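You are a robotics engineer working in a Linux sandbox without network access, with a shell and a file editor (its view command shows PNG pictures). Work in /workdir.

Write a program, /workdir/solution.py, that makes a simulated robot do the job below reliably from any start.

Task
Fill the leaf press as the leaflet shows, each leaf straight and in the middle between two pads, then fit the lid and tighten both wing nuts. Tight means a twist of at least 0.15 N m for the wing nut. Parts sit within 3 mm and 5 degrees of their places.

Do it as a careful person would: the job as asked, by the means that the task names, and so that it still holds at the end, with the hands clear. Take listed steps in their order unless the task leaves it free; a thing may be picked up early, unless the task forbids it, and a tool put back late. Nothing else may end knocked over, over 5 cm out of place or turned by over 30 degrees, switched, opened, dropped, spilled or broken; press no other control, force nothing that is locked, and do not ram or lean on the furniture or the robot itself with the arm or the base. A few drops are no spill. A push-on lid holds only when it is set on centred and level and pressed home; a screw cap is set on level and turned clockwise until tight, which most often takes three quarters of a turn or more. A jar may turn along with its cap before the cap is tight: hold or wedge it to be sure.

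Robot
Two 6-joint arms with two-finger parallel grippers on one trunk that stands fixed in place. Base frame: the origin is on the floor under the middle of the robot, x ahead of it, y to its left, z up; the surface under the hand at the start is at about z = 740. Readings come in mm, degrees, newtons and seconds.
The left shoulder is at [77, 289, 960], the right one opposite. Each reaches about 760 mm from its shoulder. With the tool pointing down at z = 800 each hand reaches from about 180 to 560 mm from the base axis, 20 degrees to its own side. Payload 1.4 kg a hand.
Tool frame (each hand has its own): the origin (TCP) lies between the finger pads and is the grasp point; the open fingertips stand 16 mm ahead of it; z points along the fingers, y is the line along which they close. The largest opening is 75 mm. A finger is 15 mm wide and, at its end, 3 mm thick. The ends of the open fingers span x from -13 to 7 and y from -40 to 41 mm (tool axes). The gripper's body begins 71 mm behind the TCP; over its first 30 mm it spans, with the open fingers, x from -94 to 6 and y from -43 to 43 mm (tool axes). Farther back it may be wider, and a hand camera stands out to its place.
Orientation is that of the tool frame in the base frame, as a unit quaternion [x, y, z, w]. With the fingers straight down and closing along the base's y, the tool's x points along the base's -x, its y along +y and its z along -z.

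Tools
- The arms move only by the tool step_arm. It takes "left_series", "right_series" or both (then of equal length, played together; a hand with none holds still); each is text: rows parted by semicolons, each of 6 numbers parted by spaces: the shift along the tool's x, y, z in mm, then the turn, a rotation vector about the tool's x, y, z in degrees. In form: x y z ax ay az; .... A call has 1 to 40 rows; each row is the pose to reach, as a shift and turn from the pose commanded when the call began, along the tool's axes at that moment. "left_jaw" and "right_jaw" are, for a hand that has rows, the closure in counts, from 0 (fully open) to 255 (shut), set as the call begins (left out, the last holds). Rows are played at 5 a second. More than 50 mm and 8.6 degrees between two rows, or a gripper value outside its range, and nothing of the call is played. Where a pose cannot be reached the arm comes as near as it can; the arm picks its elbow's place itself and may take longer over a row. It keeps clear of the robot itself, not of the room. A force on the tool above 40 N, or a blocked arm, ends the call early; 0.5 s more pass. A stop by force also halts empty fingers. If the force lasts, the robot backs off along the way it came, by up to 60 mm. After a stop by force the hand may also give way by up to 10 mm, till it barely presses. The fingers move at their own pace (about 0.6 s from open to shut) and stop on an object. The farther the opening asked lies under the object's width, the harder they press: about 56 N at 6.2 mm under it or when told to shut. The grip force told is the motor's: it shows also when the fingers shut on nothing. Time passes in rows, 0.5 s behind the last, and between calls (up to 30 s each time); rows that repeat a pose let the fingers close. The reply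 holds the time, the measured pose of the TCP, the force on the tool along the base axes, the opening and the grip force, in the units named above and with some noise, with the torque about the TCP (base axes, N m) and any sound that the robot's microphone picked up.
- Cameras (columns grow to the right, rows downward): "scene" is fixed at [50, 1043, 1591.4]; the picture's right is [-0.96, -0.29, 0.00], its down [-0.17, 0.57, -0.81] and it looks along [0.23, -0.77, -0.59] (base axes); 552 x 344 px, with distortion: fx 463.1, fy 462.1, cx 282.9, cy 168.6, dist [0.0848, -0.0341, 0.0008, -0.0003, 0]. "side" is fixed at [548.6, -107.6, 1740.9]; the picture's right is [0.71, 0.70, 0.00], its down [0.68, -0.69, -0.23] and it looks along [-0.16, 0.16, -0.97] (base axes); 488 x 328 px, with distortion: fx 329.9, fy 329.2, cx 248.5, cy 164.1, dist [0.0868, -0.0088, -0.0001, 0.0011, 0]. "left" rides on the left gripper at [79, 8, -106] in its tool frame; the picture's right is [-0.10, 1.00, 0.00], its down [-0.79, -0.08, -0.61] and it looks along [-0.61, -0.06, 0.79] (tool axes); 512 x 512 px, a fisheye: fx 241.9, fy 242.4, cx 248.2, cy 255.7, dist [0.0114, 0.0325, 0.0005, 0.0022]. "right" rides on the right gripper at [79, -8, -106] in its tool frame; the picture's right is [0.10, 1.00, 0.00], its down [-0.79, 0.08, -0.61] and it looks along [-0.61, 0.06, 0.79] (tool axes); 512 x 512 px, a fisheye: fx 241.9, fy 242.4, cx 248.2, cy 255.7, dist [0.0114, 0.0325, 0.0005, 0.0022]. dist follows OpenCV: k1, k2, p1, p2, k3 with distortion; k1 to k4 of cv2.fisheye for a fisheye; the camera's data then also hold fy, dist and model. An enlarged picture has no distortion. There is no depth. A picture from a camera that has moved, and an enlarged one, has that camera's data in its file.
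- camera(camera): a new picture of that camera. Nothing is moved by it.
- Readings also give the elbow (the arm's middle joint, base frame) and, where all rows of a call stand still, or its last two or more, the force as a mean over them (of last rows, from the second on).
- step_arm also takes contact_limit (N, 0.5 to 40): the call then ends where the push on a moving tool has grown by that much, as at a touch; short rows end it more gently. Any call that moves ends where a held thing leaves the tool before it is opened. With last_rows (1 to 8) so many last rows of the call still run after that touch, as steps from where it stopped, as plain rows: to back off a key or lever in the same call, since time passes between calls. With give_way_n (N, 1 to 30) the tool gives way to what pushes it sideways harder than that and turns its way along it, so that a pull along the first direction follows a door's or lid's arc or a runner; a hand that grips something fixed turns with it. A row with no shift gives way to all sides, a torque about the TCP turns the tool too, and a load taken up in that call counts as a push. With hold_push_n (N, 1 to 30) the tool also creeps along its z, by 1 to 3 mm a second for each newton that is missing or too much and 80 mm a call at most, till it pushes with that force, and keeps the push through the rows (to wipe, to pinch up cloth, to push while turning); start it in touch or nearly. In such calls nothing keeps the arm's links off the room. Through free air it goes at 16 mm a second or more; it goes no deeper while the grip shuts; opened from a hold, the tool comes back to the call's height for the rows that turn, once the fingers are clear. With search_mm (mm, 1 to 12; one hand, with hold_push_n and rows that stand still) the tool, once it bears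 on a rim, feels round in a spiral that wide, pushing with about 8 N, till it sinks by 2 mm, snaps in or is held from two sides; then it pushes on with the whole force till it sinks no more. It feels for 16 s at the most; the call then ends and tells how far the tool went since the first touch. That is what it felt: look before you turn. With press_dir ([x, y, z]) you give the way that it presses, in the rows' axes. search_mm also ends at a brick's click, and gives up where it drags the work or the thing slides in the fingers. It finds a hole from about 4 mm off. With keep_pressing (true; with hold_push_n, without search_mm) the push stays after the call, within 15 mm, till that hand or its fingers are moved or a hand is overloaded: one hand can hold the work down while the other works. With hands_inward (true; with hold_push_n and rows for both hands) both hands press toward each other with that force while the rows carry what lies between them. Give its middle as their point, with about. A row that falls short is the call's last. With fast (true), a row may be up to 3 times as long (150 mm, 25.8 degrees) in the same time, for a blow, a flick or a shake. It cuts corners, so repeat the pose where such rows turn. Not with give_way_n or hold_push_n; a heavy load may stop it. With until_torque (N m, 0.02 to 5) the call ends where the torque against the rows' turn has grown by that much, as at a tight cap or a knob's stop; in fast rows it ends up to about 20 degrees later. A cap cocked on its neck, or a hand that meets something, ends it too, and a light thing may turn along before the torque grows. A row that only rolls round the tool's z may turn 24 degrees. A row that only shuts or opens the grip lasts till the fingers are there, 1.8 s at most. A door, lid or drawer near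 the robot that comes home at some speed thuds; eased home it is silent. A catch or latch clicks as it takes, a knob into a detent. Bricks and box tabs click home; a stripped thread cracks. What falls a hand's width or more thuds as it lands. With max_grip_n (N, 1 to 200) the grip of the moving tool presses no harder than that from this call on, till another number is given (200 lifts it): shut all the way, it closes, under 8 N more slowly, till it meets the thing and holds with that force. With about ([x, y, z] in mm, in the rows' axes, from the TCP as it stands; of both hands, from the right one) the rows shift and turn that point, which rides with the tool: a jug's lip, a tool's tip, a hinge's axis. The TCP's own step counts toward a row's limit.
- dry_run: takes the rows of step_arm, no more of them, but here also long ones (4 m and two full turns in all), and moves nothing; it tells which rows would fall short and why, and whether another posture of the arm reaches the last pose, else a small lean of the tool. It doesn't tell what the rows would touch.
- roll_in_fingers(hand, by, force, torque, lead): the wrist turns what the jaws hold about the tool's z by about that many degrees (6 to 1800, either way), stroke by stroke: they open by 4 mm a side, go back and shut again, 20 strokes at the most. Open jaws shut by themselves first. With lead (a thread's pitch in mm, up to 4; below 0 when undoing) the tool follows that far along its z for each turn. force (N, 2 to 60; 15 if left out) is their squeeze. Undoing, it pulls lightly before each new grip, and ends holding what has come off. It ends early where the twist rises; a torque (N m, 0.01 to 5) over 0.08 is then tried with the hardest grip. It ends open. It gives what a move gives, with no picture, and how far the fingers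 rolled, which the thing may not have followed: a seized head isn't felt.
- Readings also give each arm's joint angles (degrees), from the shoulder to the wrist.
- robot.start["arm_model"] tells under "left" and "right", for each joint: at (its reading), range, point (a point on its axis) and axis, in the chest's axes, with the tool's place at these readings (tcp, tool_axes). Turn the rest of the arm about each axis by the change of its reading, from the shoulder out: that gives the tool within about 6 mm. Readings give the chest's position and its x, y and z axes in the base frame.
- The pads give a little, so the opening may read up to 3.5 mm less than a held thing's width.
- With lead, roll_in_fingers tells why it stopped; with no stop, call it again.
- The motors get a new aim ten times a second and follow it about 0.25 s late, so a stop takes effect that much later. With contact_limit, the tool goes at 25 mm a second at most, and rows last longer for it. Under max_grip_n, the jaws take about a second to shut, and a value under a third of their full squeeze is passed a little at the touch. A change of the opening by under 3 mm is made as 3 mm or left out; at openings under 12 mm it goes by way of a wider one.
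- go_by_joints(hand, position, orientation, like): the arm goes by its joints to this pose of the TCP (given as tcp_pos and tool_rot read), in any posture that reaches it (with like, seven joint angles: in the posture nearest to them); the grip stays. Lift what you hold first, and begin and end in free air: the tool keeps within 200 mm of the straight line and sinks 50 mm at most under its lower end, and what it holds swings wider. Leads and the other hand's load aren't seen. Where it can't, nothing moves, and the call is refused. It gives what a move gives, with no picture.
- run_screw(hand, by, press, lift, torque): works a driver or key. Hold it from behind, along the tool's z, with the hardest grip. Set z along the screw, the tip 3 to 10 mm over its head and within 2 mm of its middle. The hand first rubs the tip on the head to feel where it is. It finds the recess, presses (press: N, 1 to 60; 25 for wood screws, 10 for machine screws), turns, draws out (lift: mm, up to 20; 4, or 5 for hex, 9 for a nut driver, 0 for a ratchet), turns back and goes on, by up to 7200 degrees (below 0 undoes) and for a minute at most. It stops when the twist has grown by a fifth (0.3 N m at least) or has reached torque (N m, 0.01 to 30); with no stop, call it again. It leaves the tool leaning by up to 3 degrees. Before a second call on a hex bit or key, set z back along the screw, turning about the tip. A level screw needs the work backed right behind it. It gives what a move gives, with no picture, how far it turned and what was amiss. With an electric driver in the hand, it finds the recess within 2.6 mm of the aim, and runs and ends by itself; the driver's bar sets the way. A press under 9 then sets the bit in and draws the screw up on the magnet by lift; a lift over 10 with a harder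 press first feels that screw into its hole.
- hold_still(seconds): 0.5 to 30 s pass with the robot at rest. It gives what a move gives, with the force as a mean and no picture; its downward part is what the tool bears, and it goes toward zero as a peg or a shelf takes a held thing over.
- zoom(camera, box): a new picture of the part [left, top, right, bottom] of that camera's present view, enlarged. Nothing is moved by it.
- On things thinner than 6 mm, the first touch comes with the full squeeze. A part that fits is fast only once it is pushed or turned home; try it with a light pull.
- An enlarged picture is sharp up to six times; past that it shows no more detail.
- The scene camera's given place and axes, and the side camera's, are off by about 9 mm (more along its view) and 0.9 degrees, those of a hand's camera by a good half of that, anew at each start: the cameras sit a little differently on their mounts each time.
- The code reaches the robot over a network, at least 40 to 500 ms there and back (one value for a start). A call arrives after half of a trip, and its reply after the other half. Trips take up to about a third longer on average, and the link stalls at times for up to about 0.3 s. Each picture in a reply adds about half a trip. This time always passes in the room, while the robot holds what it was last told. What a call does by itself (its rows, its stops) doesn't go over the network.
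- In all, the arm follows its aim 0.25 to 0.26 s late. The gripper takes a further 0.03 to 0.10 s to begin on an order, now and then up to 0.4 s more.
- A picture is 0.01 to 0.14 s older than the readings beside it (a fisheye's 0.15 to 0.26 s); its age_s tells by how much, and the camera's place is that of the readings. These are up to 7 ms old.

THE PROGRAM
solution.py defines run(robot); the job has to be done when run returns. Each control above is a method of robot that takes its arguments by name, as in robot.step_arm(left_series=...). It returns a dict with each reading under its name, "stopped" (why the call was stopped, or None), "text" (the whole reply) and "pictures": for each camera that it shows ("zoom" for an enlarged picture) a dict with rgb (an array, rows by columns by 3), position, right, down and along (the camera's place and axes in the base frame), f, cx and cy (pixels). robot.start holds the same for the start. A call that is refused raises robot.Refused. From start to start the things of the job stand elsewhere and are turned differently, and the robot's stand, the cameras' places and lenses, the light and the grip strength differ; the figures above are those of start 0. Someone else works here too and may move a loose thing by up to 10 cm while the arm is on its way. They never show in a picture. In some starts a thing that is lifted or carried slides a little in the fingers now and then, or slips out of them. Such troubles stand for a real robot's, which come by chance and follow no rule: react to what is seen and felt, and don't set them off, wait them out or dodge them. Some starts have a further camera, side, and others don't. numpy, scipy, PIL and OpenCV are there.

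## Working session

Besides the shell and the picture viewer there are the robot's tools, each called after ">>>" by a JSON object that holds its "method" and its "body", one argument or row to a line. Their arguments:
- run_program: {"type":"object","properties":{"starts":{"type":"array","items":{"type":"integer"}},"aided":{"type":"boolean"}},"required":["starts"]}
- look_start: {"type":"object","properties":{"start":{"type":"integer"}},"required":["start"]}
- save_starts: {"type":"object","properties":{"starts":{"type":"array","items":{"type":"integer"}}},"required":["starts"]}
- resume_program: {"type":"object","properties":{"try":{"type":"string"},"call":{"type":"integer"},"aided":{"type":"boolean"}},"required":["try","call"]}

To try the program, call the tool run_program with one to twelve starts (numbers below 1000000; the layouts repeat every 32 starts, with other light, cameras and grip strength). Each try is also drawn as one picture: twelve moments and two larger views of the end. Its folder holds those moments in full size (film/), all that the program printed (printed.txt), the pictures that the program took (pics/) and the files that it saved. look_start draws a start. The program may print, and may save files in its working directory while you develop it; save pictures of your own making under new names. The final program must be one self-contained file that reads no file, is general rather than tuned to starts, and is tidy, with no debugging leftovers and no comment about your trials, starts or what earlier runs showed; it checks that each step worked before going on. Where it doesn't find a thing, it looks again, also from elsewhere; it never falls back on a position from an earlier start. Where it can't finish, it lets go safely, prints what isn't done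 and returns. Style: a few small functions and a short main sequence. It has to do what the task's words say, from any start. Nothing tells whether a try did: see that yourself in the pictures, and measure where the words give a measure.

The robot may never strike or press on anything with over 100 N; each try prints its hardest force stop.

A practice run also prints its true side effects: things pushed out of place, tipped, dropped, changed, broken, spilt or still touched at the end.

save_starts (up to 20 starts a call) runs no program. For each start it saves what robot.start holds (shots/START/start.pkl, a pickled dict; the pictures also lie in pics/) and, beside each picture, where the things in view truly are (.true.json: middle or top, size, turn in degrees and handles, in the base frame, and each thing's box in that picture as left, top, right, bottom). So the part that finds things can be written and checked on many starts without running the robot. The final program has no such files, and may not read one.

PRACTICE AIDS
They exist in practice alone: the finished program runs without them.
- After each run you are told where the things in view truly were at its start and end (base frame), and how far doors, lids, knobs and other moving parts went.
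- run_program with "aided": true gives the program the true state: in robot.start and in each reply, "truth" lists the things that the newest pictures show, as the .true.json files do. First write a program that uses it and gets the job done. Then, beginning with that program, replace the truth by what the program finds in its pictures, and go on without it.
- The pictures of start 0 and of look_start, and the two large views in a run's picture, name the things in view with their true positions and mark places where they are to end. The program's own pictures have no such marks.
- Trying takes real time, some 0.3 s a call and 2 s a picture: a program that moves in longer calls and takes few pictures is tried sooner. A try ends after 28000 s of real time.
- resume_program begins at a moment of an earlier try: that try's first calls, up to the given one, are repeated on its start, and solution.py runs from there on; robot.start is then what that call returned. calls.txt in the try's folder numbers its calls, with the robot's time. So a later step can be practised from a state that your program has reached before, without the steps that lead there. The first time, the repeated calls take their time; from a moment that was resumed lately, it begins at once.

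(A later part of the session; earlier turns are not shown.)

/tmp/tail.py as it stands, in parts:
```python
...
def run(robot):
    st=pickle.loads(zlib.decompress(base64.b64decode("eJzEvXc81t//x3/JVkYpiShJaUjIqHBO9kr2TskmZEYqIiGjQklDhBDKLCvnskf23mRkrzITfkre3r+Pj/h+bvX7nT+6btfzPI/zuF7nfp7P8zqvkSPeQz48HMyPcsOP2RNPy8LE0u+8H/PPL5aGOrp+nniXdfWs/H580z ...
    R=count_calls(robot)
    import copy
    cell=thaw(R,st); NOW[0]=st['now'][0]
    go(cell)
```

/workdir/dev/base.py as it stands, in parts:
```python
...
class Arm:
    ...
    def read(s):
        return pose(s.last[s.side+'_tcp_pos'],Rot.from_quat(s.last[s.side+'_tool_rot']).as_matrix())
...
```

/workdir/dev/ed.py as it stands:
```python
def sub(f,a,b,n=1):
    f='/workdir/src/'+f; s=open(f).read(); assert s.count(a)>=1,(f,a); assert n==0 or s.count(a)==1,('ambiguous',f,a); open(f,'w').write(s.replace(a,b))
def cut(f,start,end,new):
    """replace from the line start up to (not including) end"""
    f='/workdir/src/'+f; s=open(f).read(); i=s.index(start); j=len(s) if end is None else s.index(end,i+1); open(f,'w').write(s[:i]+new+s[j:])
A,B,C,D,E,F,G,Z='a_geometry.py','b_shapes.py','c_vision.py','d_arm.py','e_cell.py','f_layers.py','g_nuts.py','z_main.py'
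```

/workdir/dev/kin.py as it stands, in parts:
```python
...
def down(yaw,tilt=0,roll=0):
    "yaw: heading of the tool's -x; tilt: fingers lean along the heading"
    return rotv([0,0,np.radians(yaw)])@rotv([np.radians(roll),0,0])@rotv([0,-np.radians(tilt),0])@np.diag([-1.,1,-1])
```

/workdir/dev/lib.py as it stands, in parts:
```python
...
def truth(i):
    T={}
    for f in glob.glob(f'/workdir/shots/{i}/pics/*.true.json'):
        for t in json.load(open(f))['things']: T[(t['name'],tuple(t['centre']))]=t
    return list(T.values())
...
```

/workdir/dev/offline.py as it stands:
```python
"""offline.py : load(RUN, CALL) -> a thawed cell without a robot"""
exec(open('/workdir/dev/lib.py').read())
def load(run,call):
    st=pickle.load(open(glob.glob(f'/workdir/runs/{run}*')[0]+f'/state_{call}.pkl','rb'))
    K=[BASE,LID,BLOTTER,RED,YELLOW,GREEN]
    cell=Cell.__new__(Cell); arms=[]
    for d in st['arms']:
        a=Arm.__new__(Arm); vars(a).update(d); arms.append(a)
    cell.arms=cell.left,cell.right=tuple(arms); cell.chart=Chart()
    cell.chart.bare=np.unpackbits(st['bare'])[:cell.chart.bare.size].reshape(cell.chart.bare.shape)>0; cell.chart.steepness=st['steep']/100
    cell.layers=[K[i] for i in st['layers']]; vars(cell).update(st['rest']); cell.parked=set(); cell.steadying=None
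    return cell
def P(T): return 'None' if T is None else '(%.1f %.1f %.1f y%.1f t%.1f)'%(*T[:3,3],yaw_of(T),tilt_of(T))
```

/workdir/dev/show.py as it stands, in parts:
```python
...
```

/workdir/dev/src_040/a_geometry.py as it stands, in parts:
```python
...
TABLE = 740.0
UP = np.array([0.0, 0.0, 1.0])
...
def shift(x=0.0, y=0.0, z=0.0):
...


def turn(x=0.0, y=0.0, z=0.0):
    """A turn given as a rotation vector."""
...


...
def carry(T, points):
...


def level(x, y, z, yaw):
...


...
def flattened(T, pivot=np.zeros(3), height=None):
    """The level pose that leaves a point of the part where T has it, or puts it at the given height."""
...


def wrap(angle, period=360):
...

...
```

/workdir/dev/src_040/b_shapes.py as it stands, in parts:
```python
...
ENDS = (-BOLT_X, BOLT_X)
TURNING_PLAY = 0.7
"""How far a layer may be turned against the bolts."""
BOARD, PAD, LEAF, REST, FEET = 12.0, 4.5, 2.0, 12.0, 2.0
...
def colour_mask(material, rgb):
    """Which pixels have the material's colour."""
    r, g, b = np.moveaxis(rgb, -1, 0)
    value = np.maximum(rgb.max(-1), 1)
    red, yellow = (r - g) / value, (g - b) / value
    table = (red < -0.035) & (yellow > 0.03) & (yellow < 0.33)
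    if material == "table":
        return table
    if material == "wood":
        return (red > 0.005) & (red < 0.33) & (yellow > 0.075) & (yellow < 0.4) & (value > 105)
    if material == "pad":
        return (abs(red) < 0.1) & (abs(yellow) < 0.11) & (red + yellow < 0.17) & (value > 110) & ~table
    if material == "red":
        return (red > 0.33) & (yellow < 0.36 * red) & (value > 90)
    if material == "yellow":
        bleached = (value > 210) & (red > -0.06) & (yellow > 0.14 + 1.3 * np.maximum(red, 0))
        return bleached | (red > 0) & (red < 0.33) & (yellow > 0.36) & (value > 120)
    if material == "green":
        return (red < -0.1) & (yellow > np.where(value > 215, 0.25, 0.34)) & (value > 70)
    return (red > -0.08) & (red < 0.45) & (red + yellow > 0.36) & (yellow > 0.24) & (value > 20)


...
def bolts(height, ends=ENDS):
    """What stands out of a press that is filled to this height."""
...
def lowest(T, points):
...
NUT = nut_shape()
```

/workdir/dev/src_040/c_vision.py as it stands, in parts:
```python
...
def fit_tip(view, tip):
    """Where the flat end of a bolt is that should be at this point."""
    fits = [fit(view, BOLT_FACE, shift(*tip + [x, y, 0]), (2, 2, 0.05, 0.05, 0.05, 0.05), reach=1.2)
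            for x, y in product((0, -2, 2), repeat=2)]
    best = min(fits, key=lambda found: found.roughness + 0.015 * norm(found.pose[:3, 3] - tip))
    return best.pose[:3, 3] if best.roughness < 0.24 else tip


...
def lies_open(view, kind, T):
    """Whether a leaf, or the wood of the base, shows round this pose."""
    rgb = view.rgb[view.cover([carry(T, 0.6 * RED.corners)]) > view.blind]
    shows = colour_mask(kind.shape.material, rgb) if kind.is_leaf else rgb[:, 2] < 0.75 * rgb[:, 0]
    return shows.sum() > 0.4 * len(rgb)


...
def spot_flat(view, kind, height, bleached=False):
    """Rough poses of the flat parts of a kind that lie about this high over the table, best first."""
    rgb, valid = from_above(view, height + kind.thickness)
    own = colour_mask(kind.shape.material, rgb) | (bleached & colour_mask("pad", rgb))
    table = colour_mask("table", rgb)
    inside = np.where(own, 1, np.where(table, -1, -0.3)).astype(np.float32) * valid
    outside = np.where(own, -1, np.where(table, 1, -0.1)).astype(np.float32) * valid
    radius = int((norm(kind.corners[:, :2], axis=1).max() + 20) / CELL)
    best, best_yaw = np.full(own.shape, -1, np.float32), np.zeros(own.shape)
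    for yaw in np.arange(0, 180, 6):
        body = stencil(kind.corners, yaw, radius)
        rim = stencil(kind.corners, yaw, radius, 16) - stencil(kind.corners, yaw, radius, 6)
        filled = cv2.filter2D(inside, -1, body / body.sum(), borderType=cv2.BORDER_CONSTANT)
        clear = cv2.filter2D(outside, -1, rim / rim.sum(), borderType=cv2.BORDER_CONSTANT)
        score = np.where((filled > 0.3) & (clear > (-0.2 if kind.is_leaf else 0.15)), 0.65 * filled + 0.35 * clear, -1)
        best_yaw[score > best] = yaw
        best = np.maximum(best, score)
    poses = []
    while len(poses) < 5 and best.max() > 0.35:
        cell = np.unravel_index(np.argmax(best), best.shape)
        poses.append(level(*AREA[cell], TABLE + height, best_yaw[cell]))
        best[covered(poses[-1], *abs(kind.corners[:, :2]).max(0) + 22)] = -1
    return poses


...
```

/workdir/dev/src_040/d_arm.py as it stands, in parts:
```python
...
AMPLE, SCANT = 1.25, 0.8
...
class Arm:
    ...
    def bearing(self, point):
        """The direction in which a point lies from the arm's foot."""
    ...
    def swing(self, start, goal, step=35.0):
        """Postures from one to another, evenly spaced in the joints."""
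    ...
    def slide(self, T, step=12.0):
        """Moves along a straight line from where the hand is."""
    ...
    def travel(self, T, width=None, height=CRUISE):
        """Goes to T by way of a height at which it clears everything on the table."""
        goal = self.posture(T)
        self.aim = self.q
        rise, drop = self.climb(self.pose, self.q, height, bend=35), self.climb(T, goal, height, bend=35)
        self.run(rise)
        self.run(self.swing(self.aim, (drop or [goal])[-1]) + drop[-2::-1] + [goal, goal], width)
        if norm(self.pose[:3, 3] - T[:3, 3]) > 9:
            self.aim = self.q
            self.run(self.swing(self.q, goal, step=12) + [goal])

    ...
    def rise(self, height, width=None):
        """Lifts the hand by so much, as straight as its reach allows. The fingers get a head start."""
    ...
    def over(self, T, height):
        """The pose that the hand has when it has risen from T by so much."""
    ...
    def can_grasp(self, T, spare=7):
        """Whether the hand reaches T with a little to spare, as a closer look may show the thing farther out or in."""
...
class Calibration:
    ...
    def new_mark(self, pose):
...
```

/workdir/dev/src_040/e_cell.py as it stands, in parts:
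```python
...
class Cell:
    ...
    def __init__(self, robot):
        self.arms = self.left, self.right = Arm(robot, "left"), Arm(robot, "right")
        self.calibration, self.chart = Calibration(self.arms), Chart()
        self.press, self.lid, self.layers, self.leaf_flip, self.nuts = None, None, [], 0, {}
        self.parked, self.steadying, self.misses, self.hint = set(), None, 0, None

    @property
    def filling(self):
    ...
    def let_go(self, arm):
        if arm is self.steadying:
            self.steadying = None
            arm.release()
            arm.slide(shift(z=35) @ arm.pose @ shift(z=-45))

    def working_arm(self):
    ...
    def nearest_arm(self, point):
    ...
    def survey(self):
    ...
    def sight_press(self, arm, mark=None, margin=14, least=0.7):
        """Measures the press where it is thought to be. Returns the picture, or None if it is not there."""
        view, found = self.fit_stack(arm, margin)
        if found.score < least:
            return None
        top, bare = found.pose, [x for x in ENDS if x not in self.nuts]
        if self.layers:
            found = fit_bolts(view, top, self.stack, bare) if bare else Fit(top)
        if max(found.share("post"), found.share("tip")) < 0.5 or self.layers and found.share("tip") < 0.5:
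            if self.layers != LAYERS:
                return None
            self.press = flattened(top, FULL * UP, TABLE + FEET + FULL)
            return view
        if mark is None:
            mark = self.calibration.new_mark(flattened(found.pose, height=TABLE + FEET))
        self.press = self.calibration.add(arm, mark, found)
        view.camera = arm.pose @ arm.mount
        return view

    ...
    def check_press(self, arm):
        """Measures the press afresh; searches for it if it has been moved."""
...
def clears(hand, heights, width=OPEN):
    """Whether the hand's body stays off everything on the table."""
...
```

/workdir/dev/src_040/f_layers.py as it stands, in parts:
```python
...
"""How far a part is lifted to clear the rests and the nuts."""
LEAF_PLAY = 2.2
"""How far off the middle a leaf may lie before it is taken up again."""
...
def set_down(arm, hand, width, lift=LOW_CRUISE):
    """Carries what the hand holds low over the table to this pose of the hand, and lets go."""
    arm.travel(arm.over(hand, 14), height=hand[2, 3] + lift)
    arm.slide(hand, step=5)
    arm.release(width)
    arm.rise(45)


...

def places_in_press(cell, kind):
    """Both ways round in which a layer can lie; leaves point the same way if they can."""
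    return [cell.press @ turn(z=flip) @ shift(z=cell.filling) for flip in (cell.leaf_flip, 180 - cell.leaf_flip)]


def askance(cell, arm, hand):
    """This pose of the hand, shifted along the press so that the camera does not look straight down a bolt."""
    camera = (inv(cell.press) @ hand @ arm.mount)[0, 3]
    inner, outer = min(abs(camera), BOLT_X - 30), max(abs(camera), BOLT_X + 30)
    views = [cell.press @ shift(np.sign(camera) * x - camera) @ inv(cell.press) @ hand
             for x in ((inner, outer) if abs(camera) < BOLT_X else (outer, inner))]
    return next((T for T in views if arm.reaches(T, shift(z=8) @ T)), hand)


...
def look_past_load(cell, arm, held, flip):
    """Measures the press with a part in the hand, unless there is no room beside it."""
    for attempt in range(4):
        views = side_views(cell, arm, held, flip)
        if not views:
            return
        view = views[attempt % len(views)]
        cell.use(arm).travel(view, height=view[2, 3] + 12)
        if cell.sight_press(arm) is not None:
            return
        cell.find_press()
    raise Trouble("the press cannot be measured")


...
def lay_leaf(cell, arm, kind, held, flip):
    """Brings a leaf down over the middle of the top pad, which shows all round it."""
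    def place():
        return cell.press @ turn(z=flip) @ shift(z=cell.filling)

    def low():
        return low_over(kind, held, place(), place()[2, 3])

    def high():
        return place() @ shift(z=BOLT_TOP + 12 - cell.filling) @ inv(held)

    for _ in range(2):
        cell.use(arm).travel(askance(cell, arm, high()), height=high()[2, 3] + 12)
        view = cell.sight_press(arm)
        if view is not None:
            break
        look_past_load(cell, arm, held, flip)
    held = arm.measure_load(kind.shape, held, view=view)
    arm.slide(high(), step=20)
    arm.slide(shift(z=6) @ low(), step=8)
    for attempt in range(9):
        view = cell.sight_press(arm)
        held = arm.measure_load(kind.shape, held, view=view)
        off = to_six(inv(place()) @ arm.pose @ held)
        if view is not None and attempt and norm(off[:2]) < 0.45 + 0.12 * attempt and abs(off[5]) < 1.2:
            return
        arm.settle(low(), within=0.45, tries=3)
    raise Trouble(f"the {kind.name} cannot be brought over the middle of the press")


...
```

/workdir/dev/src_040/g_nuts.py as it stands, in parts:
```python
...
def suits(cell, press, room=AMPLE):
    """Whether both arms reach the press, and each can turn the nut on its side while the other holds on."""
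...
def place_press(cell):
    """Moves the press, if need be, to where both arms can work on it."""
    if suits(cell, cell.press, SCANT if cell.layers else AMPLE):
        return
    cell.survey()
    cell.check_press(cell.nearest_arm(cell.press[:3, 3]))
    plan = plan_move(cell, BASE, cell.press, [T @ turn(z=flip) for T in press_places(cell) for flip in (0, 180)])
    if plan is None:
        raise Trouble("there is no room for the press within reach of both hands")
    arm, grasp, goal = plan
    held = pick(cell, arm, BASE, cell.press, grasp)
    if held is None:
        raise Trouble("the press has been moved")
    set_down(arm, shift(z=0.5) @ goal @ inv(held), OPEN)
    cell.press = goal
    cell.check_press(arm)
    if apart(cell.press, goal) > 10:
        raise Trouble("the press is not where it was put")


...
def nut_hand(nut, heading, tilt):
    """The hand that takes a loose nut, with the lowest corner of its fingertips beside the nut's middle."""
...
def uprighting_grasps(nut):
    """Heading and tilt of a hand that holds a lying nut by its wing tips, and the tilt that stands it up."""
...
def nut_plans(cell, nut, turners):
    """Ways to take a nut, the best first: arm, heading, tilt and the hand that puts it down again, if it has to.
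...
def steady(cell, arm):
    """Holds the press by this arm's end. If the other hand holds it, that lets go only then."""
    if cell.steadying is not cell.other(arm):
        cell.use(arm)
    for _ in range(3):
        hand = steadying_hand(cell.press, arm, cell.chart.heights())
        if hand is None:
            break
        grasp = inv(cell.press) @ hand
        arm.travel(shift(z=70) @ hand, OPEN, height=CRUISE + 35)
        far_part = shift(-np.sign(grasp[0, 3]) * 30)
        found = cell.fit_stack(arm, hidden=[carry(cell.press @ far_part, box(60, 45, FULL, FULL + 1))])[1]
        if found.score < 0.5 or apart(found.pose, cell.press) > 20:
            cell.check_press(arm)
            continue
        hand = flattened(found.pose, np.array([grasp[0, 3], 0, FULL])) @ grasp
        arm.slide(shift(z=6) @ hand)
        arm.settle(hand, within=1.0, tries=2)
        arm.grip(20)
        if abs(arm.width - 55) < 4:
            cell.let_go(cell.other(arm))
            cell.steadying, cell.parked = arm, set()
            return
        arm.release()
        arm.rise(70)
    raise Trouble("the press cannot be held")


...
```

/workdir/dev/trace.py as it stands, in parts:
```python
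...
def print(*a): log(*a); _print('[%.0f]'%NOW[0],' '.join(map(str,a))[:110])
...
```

```bash
cd /workdir && awk '/DONE add_layer lid/{f=1} f' runs/040_start104/log.txt | cut -c1-200 | grep -E "nut" | head -70; for r in runs/040_*; do echo $r $(grep -c "grip_nut" $r/log.txt); grep grip_nut $r/log.txt | head -12 | cut -c1-80; done
```

```text
[727 p130] sight_nut left [515.71 417.43] -> None
[727 p131] sight_nut left [562. 418.] -> None
[727 p132] sight_nut left [569.79  50.11] -> (576.8 54.5 753.2 y-66.7 t115.4)
[743 p133] sight_nut left [568.51  50.94] -> (577.4 54.3 748.9 y-66.7 t116.2)
[758 p133] grip_nut left rel0 tilt35 w7.6
[773 p134] sight_nut left [482.25 164.02] -> (487.0 163.9 747.8 y-117.1 t90.9)
[779 p135] sight_nut left [478.14 168.47] -> (485.9 165.0 747.0 y-117.2 t88.9)
[793 p135] grip_nut left rel0 tilt0 w12.2
[807 p136] sight_nut left [484.27 168.22] -> (483.8 174.6 752.2 y-93.0 t115.8)
[812 p137] sight_nut left [474.86 175.15] -> (483.4 175.3 749.4 y-93.2 t115.8)
[826 p137] grip_nut left rel0 tilt0 w13.2
[841 p138] sight_nut left [481.91 168.61] -> (483.0 171.1 752.8 y-111.8 t115.5)
[845 p139] sight_nut left [474.6 174.4] -> (483.5 169.9 749.3 y-111.9 t116.0)
[855 p139] grip_nut left rel90 tilt47 w37.6
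[872 p140] sight_nut left [480.55 179.19] -> (482.5 172.9 742.6 y177.4 t1.7)
[875 p141] sight_nut left [482.8  172.81] -> (482.4 172.7 739.1 y-2.3 t1.0)
[887 p141] grip_nut left rel-180 tilt0 w13.9
[994 p144] seat_nut left False at [ 0.6 -2.5 -0.3]
[1120 p146] seat_nut left False at [ 1.1 -0.1 -1.9]
[1131 p148] TROUBLE in sight_upright_nut : a wing nut is not on its bolt
[1139 p150] TROUBLE in sight_upright_nut : a wing nut is not on its bolt
[1147 p152] TROUBLE in sight_upright_nut : a wing nut is not on its bolt
[1147 p152] TROUBLE in check_nut : a wing nut did not stay on its bolt
[1147 p152] Trying again, because a wing nut did not stay on its bolt.
[1158 p154] sight_nut left [348.72 117.11] -> (352.3 110.0 756.2 y-158.3 t116.3)
[1163 p155] sight_nut left [348.95 118.28] -> (352.9 109.5 750.7 y-156.7 t116.9)
[1176 p155] grip_nut left rel90 tilt47 w37.6
[1194 p156] sight_nut left [457.14 101.73] -> (461.7 110.1 744.0 y166.3 t1.9)
[1200 p157] sight_nut left [462.06 110.08] -> (461.4 109.8 741.0 y-13.5 t1.1)
[1212 p157] grip_nut left rel-180 tilt0 w13.9
[1245 p160] seat_nut left True at [0.7 0.2 0.5]
[1257 p162] sight_upright_nut left (385.0 62.5 797.9 y52.7 t0.0) off [5.6 4.  1.7] s0.99
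[1257 p162] check_nut left 66.0 OK
[1261 p164] sight_nut left [ 421.57 -211.  ] -> None
[1261 p165] sight_nut left [562. 418.] -> None
[1261 p166] sight_nut left [606.56 418.11] -> None
[1261 p167] sight_nut left [654.6   40.75] -> (651.2 42.2 742.4 y56.4 t0.8)
[1277 p168] sight_nut left [651.1   42.26] -> (651.4 42.2 736.7 y57.3 t2.2)
[1286 p168] grip_nut left rel-90 tilt47 w38.0
[1307 p169] sight_nut right [481.29 -86.96] -> (479.8 -85.5 740.4 y7.1 t2.2)
[1310 p170] sight_nut right [480.16 -85.41] -> (479.7 -84.7 739.4 y6.8 t1.4)
[1322 p170] grip_nut right rel0 tilt0 w13.9
[1354 p173] seat_nut right True at [0.3 0.5 0.2]
[1365 p175] sight_upright_nut right (378.0 -67.2 798.9 y124.5 t0.0) off [0.1 2.3 2.7] s1.00
[1365 p175] check_nut right -66.0 OK
[1365 p175] persist == DONE add_nuts  call 730 cpu 108
[1386 p177] sight_upright_nut left (383.0 64.6 796.0 y52.6 t0.0) off [ 2.   2.1 -0.2] s1.00
[1388 p178] sight_upright_nut left (382.6 61.3 798.1 y52.3 t0.0) off [-0.4 -3.2  2.2] s1.00
[1405 p179] sight_upright_nut left (381.4 61.1 797.1 y-129.4 t0.0) off [-1.8 -2.  -1.3] s0.98
[1421 p180] sight_upright_nut left (381.8 61.7 796.4 y50.5 t0.0) off [-1.6 -2.5 -1.2] s0.99
[1438 p181] sight_upright_nut left (381.3 62.4 795.9 y-129.2 t0.0) off [-1.6 -1.8 -1. ] s1.00
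[1454 p182] sight_upright_nut left (381.1 62.5 795.6 y50.5 t0.0) off [-1.6 -2.3 -0.5] s0.98
[1470 p183] sight_upright_nut left (380.3 61.9 794.9 y-129.4 t0.0) off [-2.2 -2.5 -1.1] s0.99
[1486 p184] sight_upright_nut left (380.7 62.7 794.6 y50.6 t0.0) off [-1.8 -2.3 -1. ] s0.99
[1502 p185] sight_upright_nut left (380.0 62.7 794.0 y-129.3 t0.0) off [-1.7 -2.7 -0.8] s0.99
[1518 p186] sight_upright_nut left (380.3 63.1 793.8 y50.6 t0.0) off [-1.8 -1.9 -0.8] s0.99
[1535 p187] sight_upright_nut left (380.5 63.4 792.9 y-129.6 t0.0) off [-1.5 -1.2 -1.8] s0.99
[1570 p189] sight_upright_nut right (377.9 -67.9 796.6 y125.5 t0.0) off [0.  1.6 0.4] s1.00
[1572 p190] sight_upright_nut right (379.6 -68.7 797.5 y125.2 t0.0) off [ 1.7 -0.8  0.9] s0.97
[1589 p191] sight_upright_nut right (378.9 -68.8 797.3 y-57.6 t0.0) off [ 1.4 -1.9  0.1] s0.98
[1606 p192] sight_upright_nut right (378.5 -68.9 796.7 y122.7 t0.0) off [ 1.5 -1.7 -0. ] s0.99
[1622 p193] sight_upright_nut right (378.1 -69.4 796.2 y-57.1 t0.0) off [ 2.1 -2.2  0.2] s0.98
[1638 p194] sight_upright_nut right (376.8 -69.5 795.4 y122.7 t0.0) off [ 2.3 -1.4 -0.1] s0.99
[1655 p195] sight_upright_nut right (376.6 -70.1 795.7 y122.7 t0.0) off [ 1.1 -2.2  0.9] s0.97
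[1672 p196] sight_upright_nut right (376.4 -69.7 794.9 y-56.3 t0.0) off [ 1.2 -1.8  0.2] s0.99
[1690 p197] sight_upright_nut right (376.7 -70.4 794.3 y122.5 t0.0) off [ 1.7 -2.4  0. ] s0.97
[1707 p198] sight_upright_nut right (376.6 -71.0 793.5 y-56.4 t0.0) off [ 2.4 -2.9  0.2] s0.99
[1723 p199] sight_upright_nut right (376.3 -70.2 793.1 y123.4 t0.0) off [ 2.  -2.2  0.6] s0.98
[1739 p200] sight_upright_nut right (376.1 -70.4 792.7 y-56.9 t0.0) off [ 1.5 -1.5 -0.1] s0.99
[1755 p201] sight_upright_nut right (375.5 -70.4 792.2 y123.5 t0.0) off [ 1.4 -1.6  0.1] s0.99
runs/040_start100 3
[668 p131] grip_nut left rel-180 tilt0 w14.0
[743 p139] grip_nut right rel-90 tilt35 w37.7
[767 p141] grip_nut right rel-180 tilt0 w13.9
runs/040_start101 8
[810 p129] grip_nut left rel-180 tilt20 w7.4
[848 p131] grip_nut left rel0 tilt0 w12.0
[887 p133] grip_nut left rel0 tilt0 w12.9
[926 p135] grip_nut left rel0 tilt0 w12.7
[959 p137] grip_nut left rel0 tilt0 w13.1
[993 p139] grip_nut left rel90 tilt47 w37.0
[1031 p141] grip_nut left rel0 tilt0 w14.1
[1127 p154] grip_nut left rel0 tilt0 w14.1
runs/040_start102 5
[677 p129] grip_nut left rel0 tilt0 w13.9
[709 p131] grip_nut right rel90 tilt47 w37.6
[744 p133] grip_nut left rel0 tilt0 w13.9
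[810 p143] grip_nut left rel-90 tilt35 w37.6
[839 p145] grip_nut left rel0 tilt0 w13.9
runs/040_start103 9
[756 p131] grip_nut left rel0 tilt0 w10.6
[790 p133] grip_nut left rel-90 tilt-30 w37.0
[825 p135] grip_nut left rel0 tilt0 w14.0
[889 p147] grip_nut left rel0 tilt0 w12.8
[914 p149] TROUBLE in grip_nut : a part has slipped out of the left hand
[944 p153] TROUBLE in grip_nut : the wing nut is not between the fingers
[989 p158] grip_nut left rel-180 tilt0 w13.9
[1062 p167] grip_nut left rel-90 tilt20 w37.5
[1093 p169] grip_nut left rel0 tilt0 w14.0
runs/040_start104 9
[758 p133] grip_nut left rel0 tilt35 w7.6
[793 p135] grip_nut left rel0 tilt0 w12.2
[826 p137] grip_nut left rel0 tilt0 w13.2
[855 p139] grip_nut left rel90 tilt47 w37.6
[887 p141] grip_nut left rel-180 tilt0 w13.9
[1176 p155] grip_nut left rel90 tilt47 w37.6
[1212 p157] grip_nut left rel-180 tilt0 w13.9
[1286 p168] grip_nut left rel-90 tilt47 w38.0
[1322 p170] grip_nut right rel0 tilt0 w13.9
runs/040_start105 3
[868 p151] grip_nut left rel0 tilt0 w14.1
[1022 p173] grip_nut left rel-180 tilt20 w14.1
[1050 p175] grip_nut left rel-180 tilt0 w14.1
runs/040_start57 5
[790 p142] grip_nut right rel90 tilt47 w37.4
[829 p144] grip_nut right rel0 tilt0 w13.9
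[916 p153] grip_nut left rel-180 tilt35 w7.4
[951 p155] grip_nut left rel87 tilt47 w37.2
[987 p157] grip_nut left rel-180 tilt0 w13.9
runs/040_start60 7
[1062 p163] grip_nut left rel-180 tilt0 w13.3
[1090 p165] grip_nut left rel89 tilt47 w37.4
[1118 p167] grip_nut left rel0 tilt0 w14.0
[1205 p180] grip_nut left rel-180 tilt35 w7.4
[1240 p182] grip_nut left rel0 tilt0 w17.6
[1270 p184] grip_nut left rel-90 tilt-30 w37.8
[1304 p186] grip_nut left rel0 tilt0 w14.0
runs/040_start62 76
[659 p118] grip_nut right rel0 tilt20 w10.0
[694 p120] grip_nut right rel0 tilt0 w13.1
[723 p122] grip_nut right rel90 tilt47 w37.6
[756 p124] grip_nut right rel0 tilt0 w13.9
[826 p132] grip_nut left rel-180 tilt35 w7.5
[857 p134] grip_nut left rel-180 tilt20 w7.7
[891 p136] grip_nut left rel-180 tilt0 w13.1
[921 p138] grip_nut left rel-180 tilt0 w13.3
[957 p140] grip_nut left rel-180 tilt0 w12.9
[992 p142] grip_nut left rel-180 tilt0 w12.8
[1028 p144] grip_nut left rel-180 tilt0 w13.4
[1058 p146] grip_nut left rel-180 tilt0 w9.5
runs/040_start63 4
[803 p144] grip_nut left rel-180 tilt0 w14.0
[881 p159] grip_nut left rel-90 tilt20 MOVED
[939 p172] grip_nut left rel-90 tilt35 w37.8
[964 p174] grip_nut left rel0 tilt0 w14.0
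runs/040_start66 5
[716 p123] grip_nut right rel-90 tilt20 w37.8
[752 p125] grip_nut left rel-180 tilt0 w13.9
[844 p138] grip_nut left rel-158 tilt35 w11.1
[889 p140] grip_nut left rel90 tilt47 w37.0
[930 p142] grip_nut right rel0 tilt0 w13.9
runs/040_start81 0
```

```bash
cd /workdir && cat dev/lib.py; cat > /tmp/n1.py <<'EOF'
exec(open('/workdir/dev/offline.py').read())
cell=load('040_start62',345); cell.misses=0
print(P(cell.press))
heights=cell.chart.heights(cell.press)
turners=[cell.left]
for x,y,yaw in ((442,150,-105),(350,168,-165),(400,190,-130)):
    nut=level(x,y,0,yaw)@turn(x=116); nut=shift(z=TABLE-lowest(nut,NUT.points))@nut
    print(P(nut))
    for (h,t,pt) in uprighting_grasps(nut):
        for arm in cell.arms:
            hand=nut_hand(nut,h,t)
            print('  ',arm.side,round(wrap(h)),t,pt,'rel',round(wrap(h-arm.bearing(nut[:3,3]))),clears(hand,heights),arm.can_grasp(hand))
    import time; t0=time.time()
    for p in islice(nut_plans(cell,nut,turners),3): print('  plan',p[0].side,round(wrap(p[1]-yaw)),p[2],P(p[3]),round(time.time()-t0,1))
img=np.clip((heights-TABLE)*4,0,255).astype(np.uint8)
img=np.dstack([img,np.maximum(img,cell.chart.bare*60),img]).astype(np.uint8)
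cv2.imwrite('/workdir/view/t.png',cv2.resize(img[::-1,::-1],None,fx=1.6,fy=1.6,interpolation=cv2.INTER_NEAREST))
EOF
python /tmp/n1.py
```

```text
import glob,pickle,sys,os,json
for f in sorted(glob.glob('/workdir/src/[a-y]_*.py')): exec(compile(open(f).read(),f,'exec'))
sys.path.insert(0,'/workdir/dev')
from tile import tile
class Fake:
    def __init__(s,i): s.start=pickle.load(open(f'/workdir/shots/{i}/start.pkl','rb'))
def truth(i):
    T={}
    for f in glob.glob(f'/workdir/shots/{i}/pics/*.true.json'):
        for t in json.load(open(f))['things']: T[(t['name'],tuple(t['centre']))]=t
    return list(T.values())
exec(open('/workdir/dev/show.py').read())
(384.9 30.0 742.1 y70.3 t0.0)
(442.0 150.0 750.3 y-105.0 t116.0)
   left -15 47 -40 rel 6 False True
   right -15 47 -40 rel -65 False False
   left -15 47 -37 rel 6 False True
   right -15 47 -37 rel -65 False False
   left 165 -30 56 rel -174 False False
   right 165 -30 56 rel 115 False False
   left 165 -30 53 rel -174 False False
   right 165 -30 53 rel 115 False False
  plan left -180 0 (300.0 -130.0 755.1 y19.2 t180.0) 0.9
  plan left 90 0 (490.0 70.0 755.1 y-108.2 t180.0) 1.2
  plan left 90 20 (490.0 70.0 756.1 y-108.2 t160.0) 1.5
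(350.0 168.0 750.3 y-165.0 t116.0)
   left -75 47 -40 rel -51 True True
   right -75 47 -40 rel -133 True False
   left -75 47 -37 rel -51 True True
   right -75 47 -37 rel -133 True False
   left 105 -30 56 rel 129 False True
   right 105 -30 56 rel 47 False False
   left 105 -30 53 rel 129 False True
   right 105 -30 53 rel 47 False False
  plan left -180 0 (300.0 -130.0 755.1 y19.2 t180.0) 1.1
  plan left -180 20 (300.0 -130.0 756.1 y19.2 t160.0) 1.9
  plan left 90 20 (300.0 -10.0 756.1 y87.7 t160.0) 2.2
(400.0 190.0 750.3 y-130.0 t116.0)
   left -40 47 -40 rel -22 False True
   right -40 47 -40 rel -95 False False
   left -40 47 -37 rel -22 False True
   right -40 47 -37 rel -95 False False
   left 140 -30 56 rel 158 False False
   right 140 -30 56 rel 85 False False
   left 140 -30 53 rel 158 False False
   right 140 -30 53 rel 85 False False
  plan left -180 0 (300.0 -130.0 755.1 y19.2 t180.0) 0.9
  plan left -180 20 (300.0 -130.0 756.1 y19.2 t160.0) 1.8
  plan left 90 20 (490.0 70.0 756.1 y-108.2 t160.0) 2.1
```

View /workdir/view/t.png

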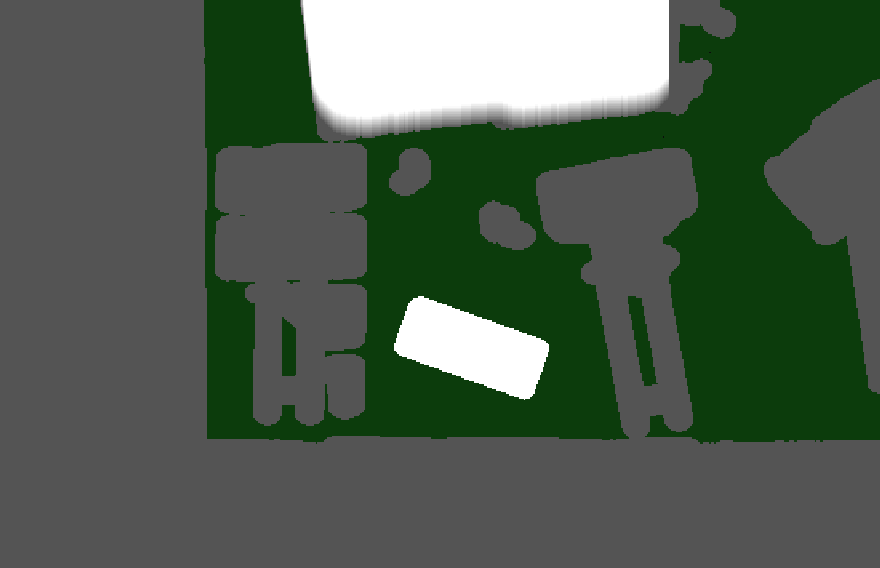

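View /workdir/runs/040_start62/film.png

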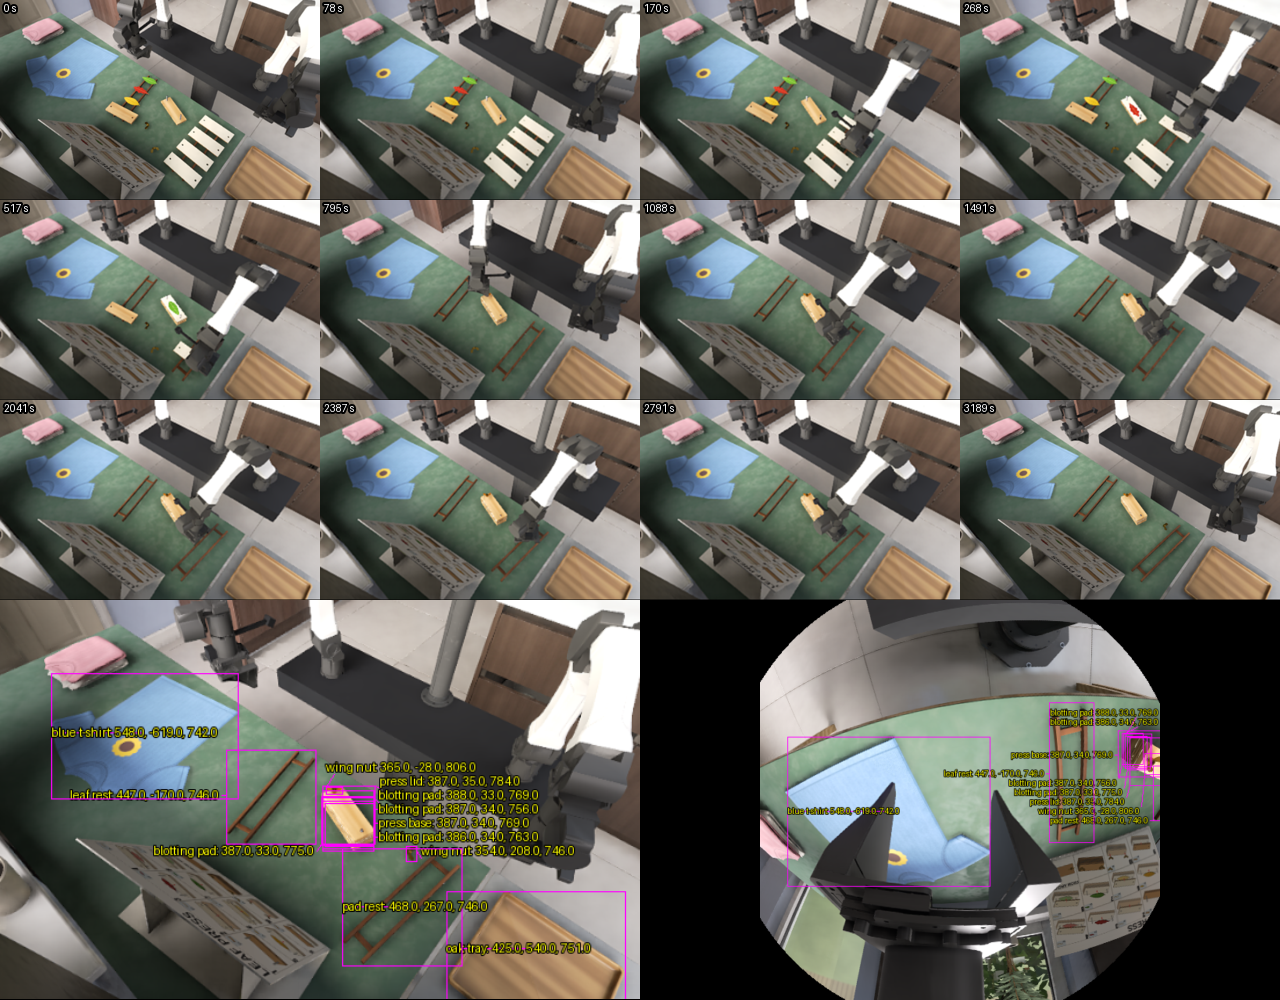

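```bash
cd /workdir && ls shots | tr '\n' ' '; python - <<'EOF'
exec(open('/workdir/dev/offline.py').read())
for t in truth(30): print({k:v for k,v in t.items() if k in('name','centre','size','yaw','tilt')})
EOF
for r in runs/038_* runs/039_* runs/040_*; do echo -n "$r: "; grep "DONE add_layer lid" $r/log.txt | sed 's/.*call//' | head -1; echo; done | grep -v '^$'
```

```text
0 1 10 11 12 13 14 15 16 17 18 19 2 20 21 22 23 24 25 26 27 28 29 3 30 31 32 33 34 35 36 37 38 39 4 40 41 42 43 44 45 46 47 48 49 5 50 51 6 7 8 9 {'name': 'press base', 'centre': [388.0, 34.0, 769.0], 'size': [160.0, 56.0, 58.0], 'yaw': -109.0, 'tilt': 0}
{'name': 'blotting pad', 'centre': [337.0, 254.0, 754.0], 'size': [160.0, 56.0, 5.0], 'yaw': -90.0, 'tilt': 0}
{'name': 'red oak leaf', 'centre': [406.0, -178.0, 753.0], 'size': [100.0, 39.0, 2.0], 'yaw': -79.0, 'tilt': 0}
{'name': 'blotting pad', 'centre': [422.0, 253.0, 754.0], 'size': [160.0, 56.0, 5.0], 'yaw': -90.0, 'tilt': 0}
{'name': 'yellow beech leaf', 'centre': [489.0, -162.0, 753.0], 'size': [100.0, 40.0, 2.0], 'yaw': -79.0, 'tilt': 0}
{'name': 'blotting pad', 'centre': [507.0, 253.0, 754.0], 'size': [160.0, 56.0, 5.0], 'yaw': -90.0, 'tilt': 0}
{'name': 'green salal leaf', 'centre': [322.0, -194.0, 753.0], 'size': [100.0, 40.0, 2.0], 'yaw': -79.0, 'tilt': 0}
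{'name': 'blotting pad', 'centre': [592.0, 252.0, 754.0], 'size': [160.0, 56.0, 5.0], 'yaw': -90.0, 'tilt': 0}
{'name': 'press lid', 'centre': [572.0, -146.0, 758.0], 'size': [160.0, 56.0, 12.0], 'yaw': -79.0, 'tilt': 0}
{'name': 'wing nut', 'centre': [603.0, 103.0, 746.0], 'size': [39.0, 15.0, 20.0], 'yaw': 156.0, 'tilt': 116}
{'name': 'wing nut', 'centre': [538.0, -8.0, 746.0], 'size': [39.0, 15.0, 20.0], 'yaw': 44.0, 'tilt': 116}
{'name': 'oak tray', 'centre': [425.0, 540.0, 751.0], 'size': [245.0, 245.0, 22.0], 'yaw': -90.0, 'tilt': 0}
{'name': 'leaf rest', 'centre': [447.0, -170.0, 746.0], 'size': [62.0, 320.0, 12.0], 'yaw': -79.0, 'tilt': 0}
{'name': 'pad rest', 'centre': [465.0, 253.0, 746.0], 'size': [62.0, 320.0, 12.0], 'yaw': -90.0, 'tilt': 0}
{'name': 'twin vase', 'centre': [607.0, 550.0, 789.0], 'size': [120.0, 52.0, 98.0], 'yaw': -90.0, 'tilt': 0}
runs/038_start14:  379 cpu 33
runs/038_start15:  434 cpu 41
runs/038_start16:  353 cpu 38
runs/038_start19: 
runs/038_start21:  358 cpu 32
runs/038_start4:  385 cpu 38
runs/038_start7:  412 cpu 43
runs/038_start9:  392 cpu 41
runs/039_start54:  393 cpu 39
runs/039_start55:  358 cpu 40
runs/039_start56:  427 cpu 43
runs/039_start57:  402 cpu 53
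runs/039_start58:  375 cpu 40
runs/039_start59:  410 cpu 41
runs/039_start60: 
runs/039_start62:  342 cpu 34
runs/039_start63: 
runs/039_start66:  324 cpu 30
runs/039_start81: 
runs/039_start83:  357 cpu 39
runs/040_start100:  367 cpu 51
runs/040_start101:  377 cpu 46
runs/040_start102:  367 cpu 45
runs/040_start103:  374 cpu 49
runs/040_start104:  384 cpu 52
runs/040_start105:  435 cpu 57
runs/040_start57:  386 cpu 59
runs/040_start60:  517 cpu 65
runs/040_start62:  345 cpu 43
runs/040_start63:  431 cpu 54
runs/040_start66:  330 cpu 45
runs/040_start81: 
```

```bash
cd /workdir && python - <<'EOF'
exec(open('/workdir/dev/ed.py').read())
# 1 travel
sub(D,"""        self.run(self.swing(self.aim, (drop or [goal])[-1]) + drop[-2::-1] + [goal, goal], width)
""","""        self.run(self.swing(self.aim, (drop or [goal])[-1]), width)
        self.run(drop[-2::-1] + [goal] * (2 if drop else 1))
""")
sub(D,'''"""Goes to T by way of a height at which it clears everything on the table."""''',
 '''"""Goes to T by way of a height at which it clears everything, and comes to rest there before it goes down."""''')
sub(F,"height=high()[2, 3] + 12)","height=high()[2, 3] + 35)")
sub(F,"height=view[2, 3] + 12)","height=view[2, 3] + 30)")
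sub(F,"arm.travel(arm.over(hand, 14), height=hand[2, 3] + lift)","arm.travel(arm.over(hand, 20), height=hand[2, 3] + lift)")
# 2
sub(E,"""            arm.slide(shift(z=35) @ arm.pose @ shift(z=-45))
""","""            arm.rise(70)
""")
sub(G,"""    if suits(cell, cell.press, SCANT if cell.layers else AMPLE):
        return
    cell.survey()
    cell.check_press(cell.nearest_arm(cell.press[:3, 3]))
""","""    room = SCANT if cell.layers else AMPLE
    if not suits(cell, cell.press, room):
        cell.survey()
        cell.check_press(cell.nearest_arm(cell.press[:3, 3]))
    if suits(cell, cell.press, room):
        return
""")
# 3
sub(C,"for x, y in product((0, -2, 2), repeat=2)]\n    best = min(fits, key=lambda found: found.roughness + 0.015 *","for x, y in product(range(-6, 7, 2), repeat=2)]\n    best = min(fits, key=lambda found: found.roughness + 0.012 *")
# 4
sub(B,"""    if material == "red":
""","""    if material == "pale":
        glaring = (value > 185) & (red > -0.09)
        return (abs(red) < 0.17) & (abs(yellow) < 0.2) & (red + yellow < 0.32) & (value > 110) & (glaring | ~table)
    if material == "red":
""")
sub(C,'(bleached & colour_mask("pad", rgb))','(bleached & colour_mask("pale", rgb))')
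sub(C,"rgb[:, 2] < 0.75 * rgb[:, 0]","rgb[:, 2] < 0.7 * rgb[:, 0]")
# 6
sub(F,"LEAF_PLAY = 2.2","LEAF_PLAY = 1.5")
sub(E,"""        self.parked, self.steadying, self.misses, self.hint = set(), None, 0, None
""","""        self.parked, self.steadying, self.misses, self.hint = set(), None, 0, None
        self.top_offset, self.used_places = np.zeros(2), []
""")
sub(E,"""        if mark is None:
            mark = self.calibration.new_mark(flattened(found.pose, height=TABLE + FEET))
""","""        self.top_offset = np.clip(carry(inv(found.pose) @ top, self.stack * UP)[:2], -SLIDING_PLAY, SLIDING_PLAY)
        if mark is None:
            mark = self.calibration.new_mark(flattened(found.pose, height=TABLE + FEET))
""")
sub(B,'''TURNING_PLAY = 0.7
"""How far a layer may be turned against the bolts."""''','''SLIDING_PLAY, TURNING_PLAY = 1.3, 0.7
"""How far a layer may be shifted and turned against the bolts."""''')
cut(F,"def places_in_press(cell, kind):","def askance(",'''def next_place(cell, kind, flip=0):
    """Where the next layer is to lie.

    The pads may yet shift on the bolts and take the leaves along, so a leaf's place is midway between the middle
    of the press and that of the pad beneath it.
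    """
    return cell.press @ shift(*cell.top_offset * kind.is_leaf / 2, cell.filling) @ turn(z=flip)


def places_in_press(cell, kind):
    """Both ways round in which a layer can lie; leaves point the same way if they can."""
    return [next_place(cell, kind, flip) for flip in (cell.leaf_flip, 180 - cell.leaf_flip)]


''')
sub(F,"""        return cell.press @ turn(z=flip) @ shift(z=cell.filling)

    def low():""","""        return next_place(cell, kind, flip)

    def low():""")
EOF
grep -n "bleached" src/*.py | cut -c1-170; cat /tmp/t3.py
```

```text
src/b_shapes.py:58:        bleached = (value > 210) & (red > -0.06) & (yellow > 0.14 + 1.3 * np.maximum(red, 0))
src/b_shapes.py:59:        return bleached | (red > 0) & (red < 0.33) & (yellow > 0.36) & (value > 120)
src/c_vision.py:255:def spot_flat(view, kind, height, bleached=False):
src/c_vision.py:258:    own = colour_mask(kind.shape.material, rgb) | (bleached & colour_mask("pale", rgb))
src/e_cell.py:114:        for height, bleached in ((REST - 4, False), (35, False), (REST - 4, True)):
src/e_cell.py:116:                for guess in sorted(self.spot(view, kind, height, bleached), key=lambda T: abs(T[0, 3] - 380)):
src/e_cell.py:119:    def spot(self, view, kind, height, bleached=False):
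src/e_cell.py:120:        guesses = spot_flat(view, kind, height, bleached)
src/e_cell.py:138:            spots = [same_way(T, self.press) for T in spot_flat(view, LID, FEET, bleached=True)]
src/e_cell.py:169:        for bleached in (False, True):
src/e_cell.py:171:                for guess in spot_flat(view, top, FEET + self.stack - top.thickness, bleached):
import sys,re
sys.argv=['x']; __name__='m'; exec(open('/workdir/dev/fits.py').read())
d='/workdir/runs/040_start81'; F,pics=load_fits(d)
def wide(n):
    f=pics[n-1]; j=json.load(open(f[:-4]+'.json')); j=j.get('camera',j) if isinstance(j.get('camera'),dict) else j
    rgb=cv2.imread(f)[...,::-1]
    return View(dict(j,rgb=rgb),frame(j['position'],[j[k] for k in ('right','down','along')]))
ims=[]
for n in (115,117,120):
    v=wide(n); rgb,valid=from_above(v,12.5)
    own=colour_mask('pad',rgb); tb=colour_mask('table',rgb)
    print(n,[(T[:2,3].round(),yaw_of(T)) for T in spot_flat(v,BLOTTER,8)])
    for p in ((665,365),(675,365),(685,365)): print(rgb[cells_of(np.array(p))])
    a=(rgb*valid[...,None]).astype(np.uint8)[::-1,::-1,::-1]; m=(np.dstack([own,tb,own])*valid[...,None]*255).astype(np.uint8)[::-1,::-1]
    ims.append(np.hstack([a,m]))
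cv2.imwrite('/workdir/view/t.png',np.vstack(ims))
```

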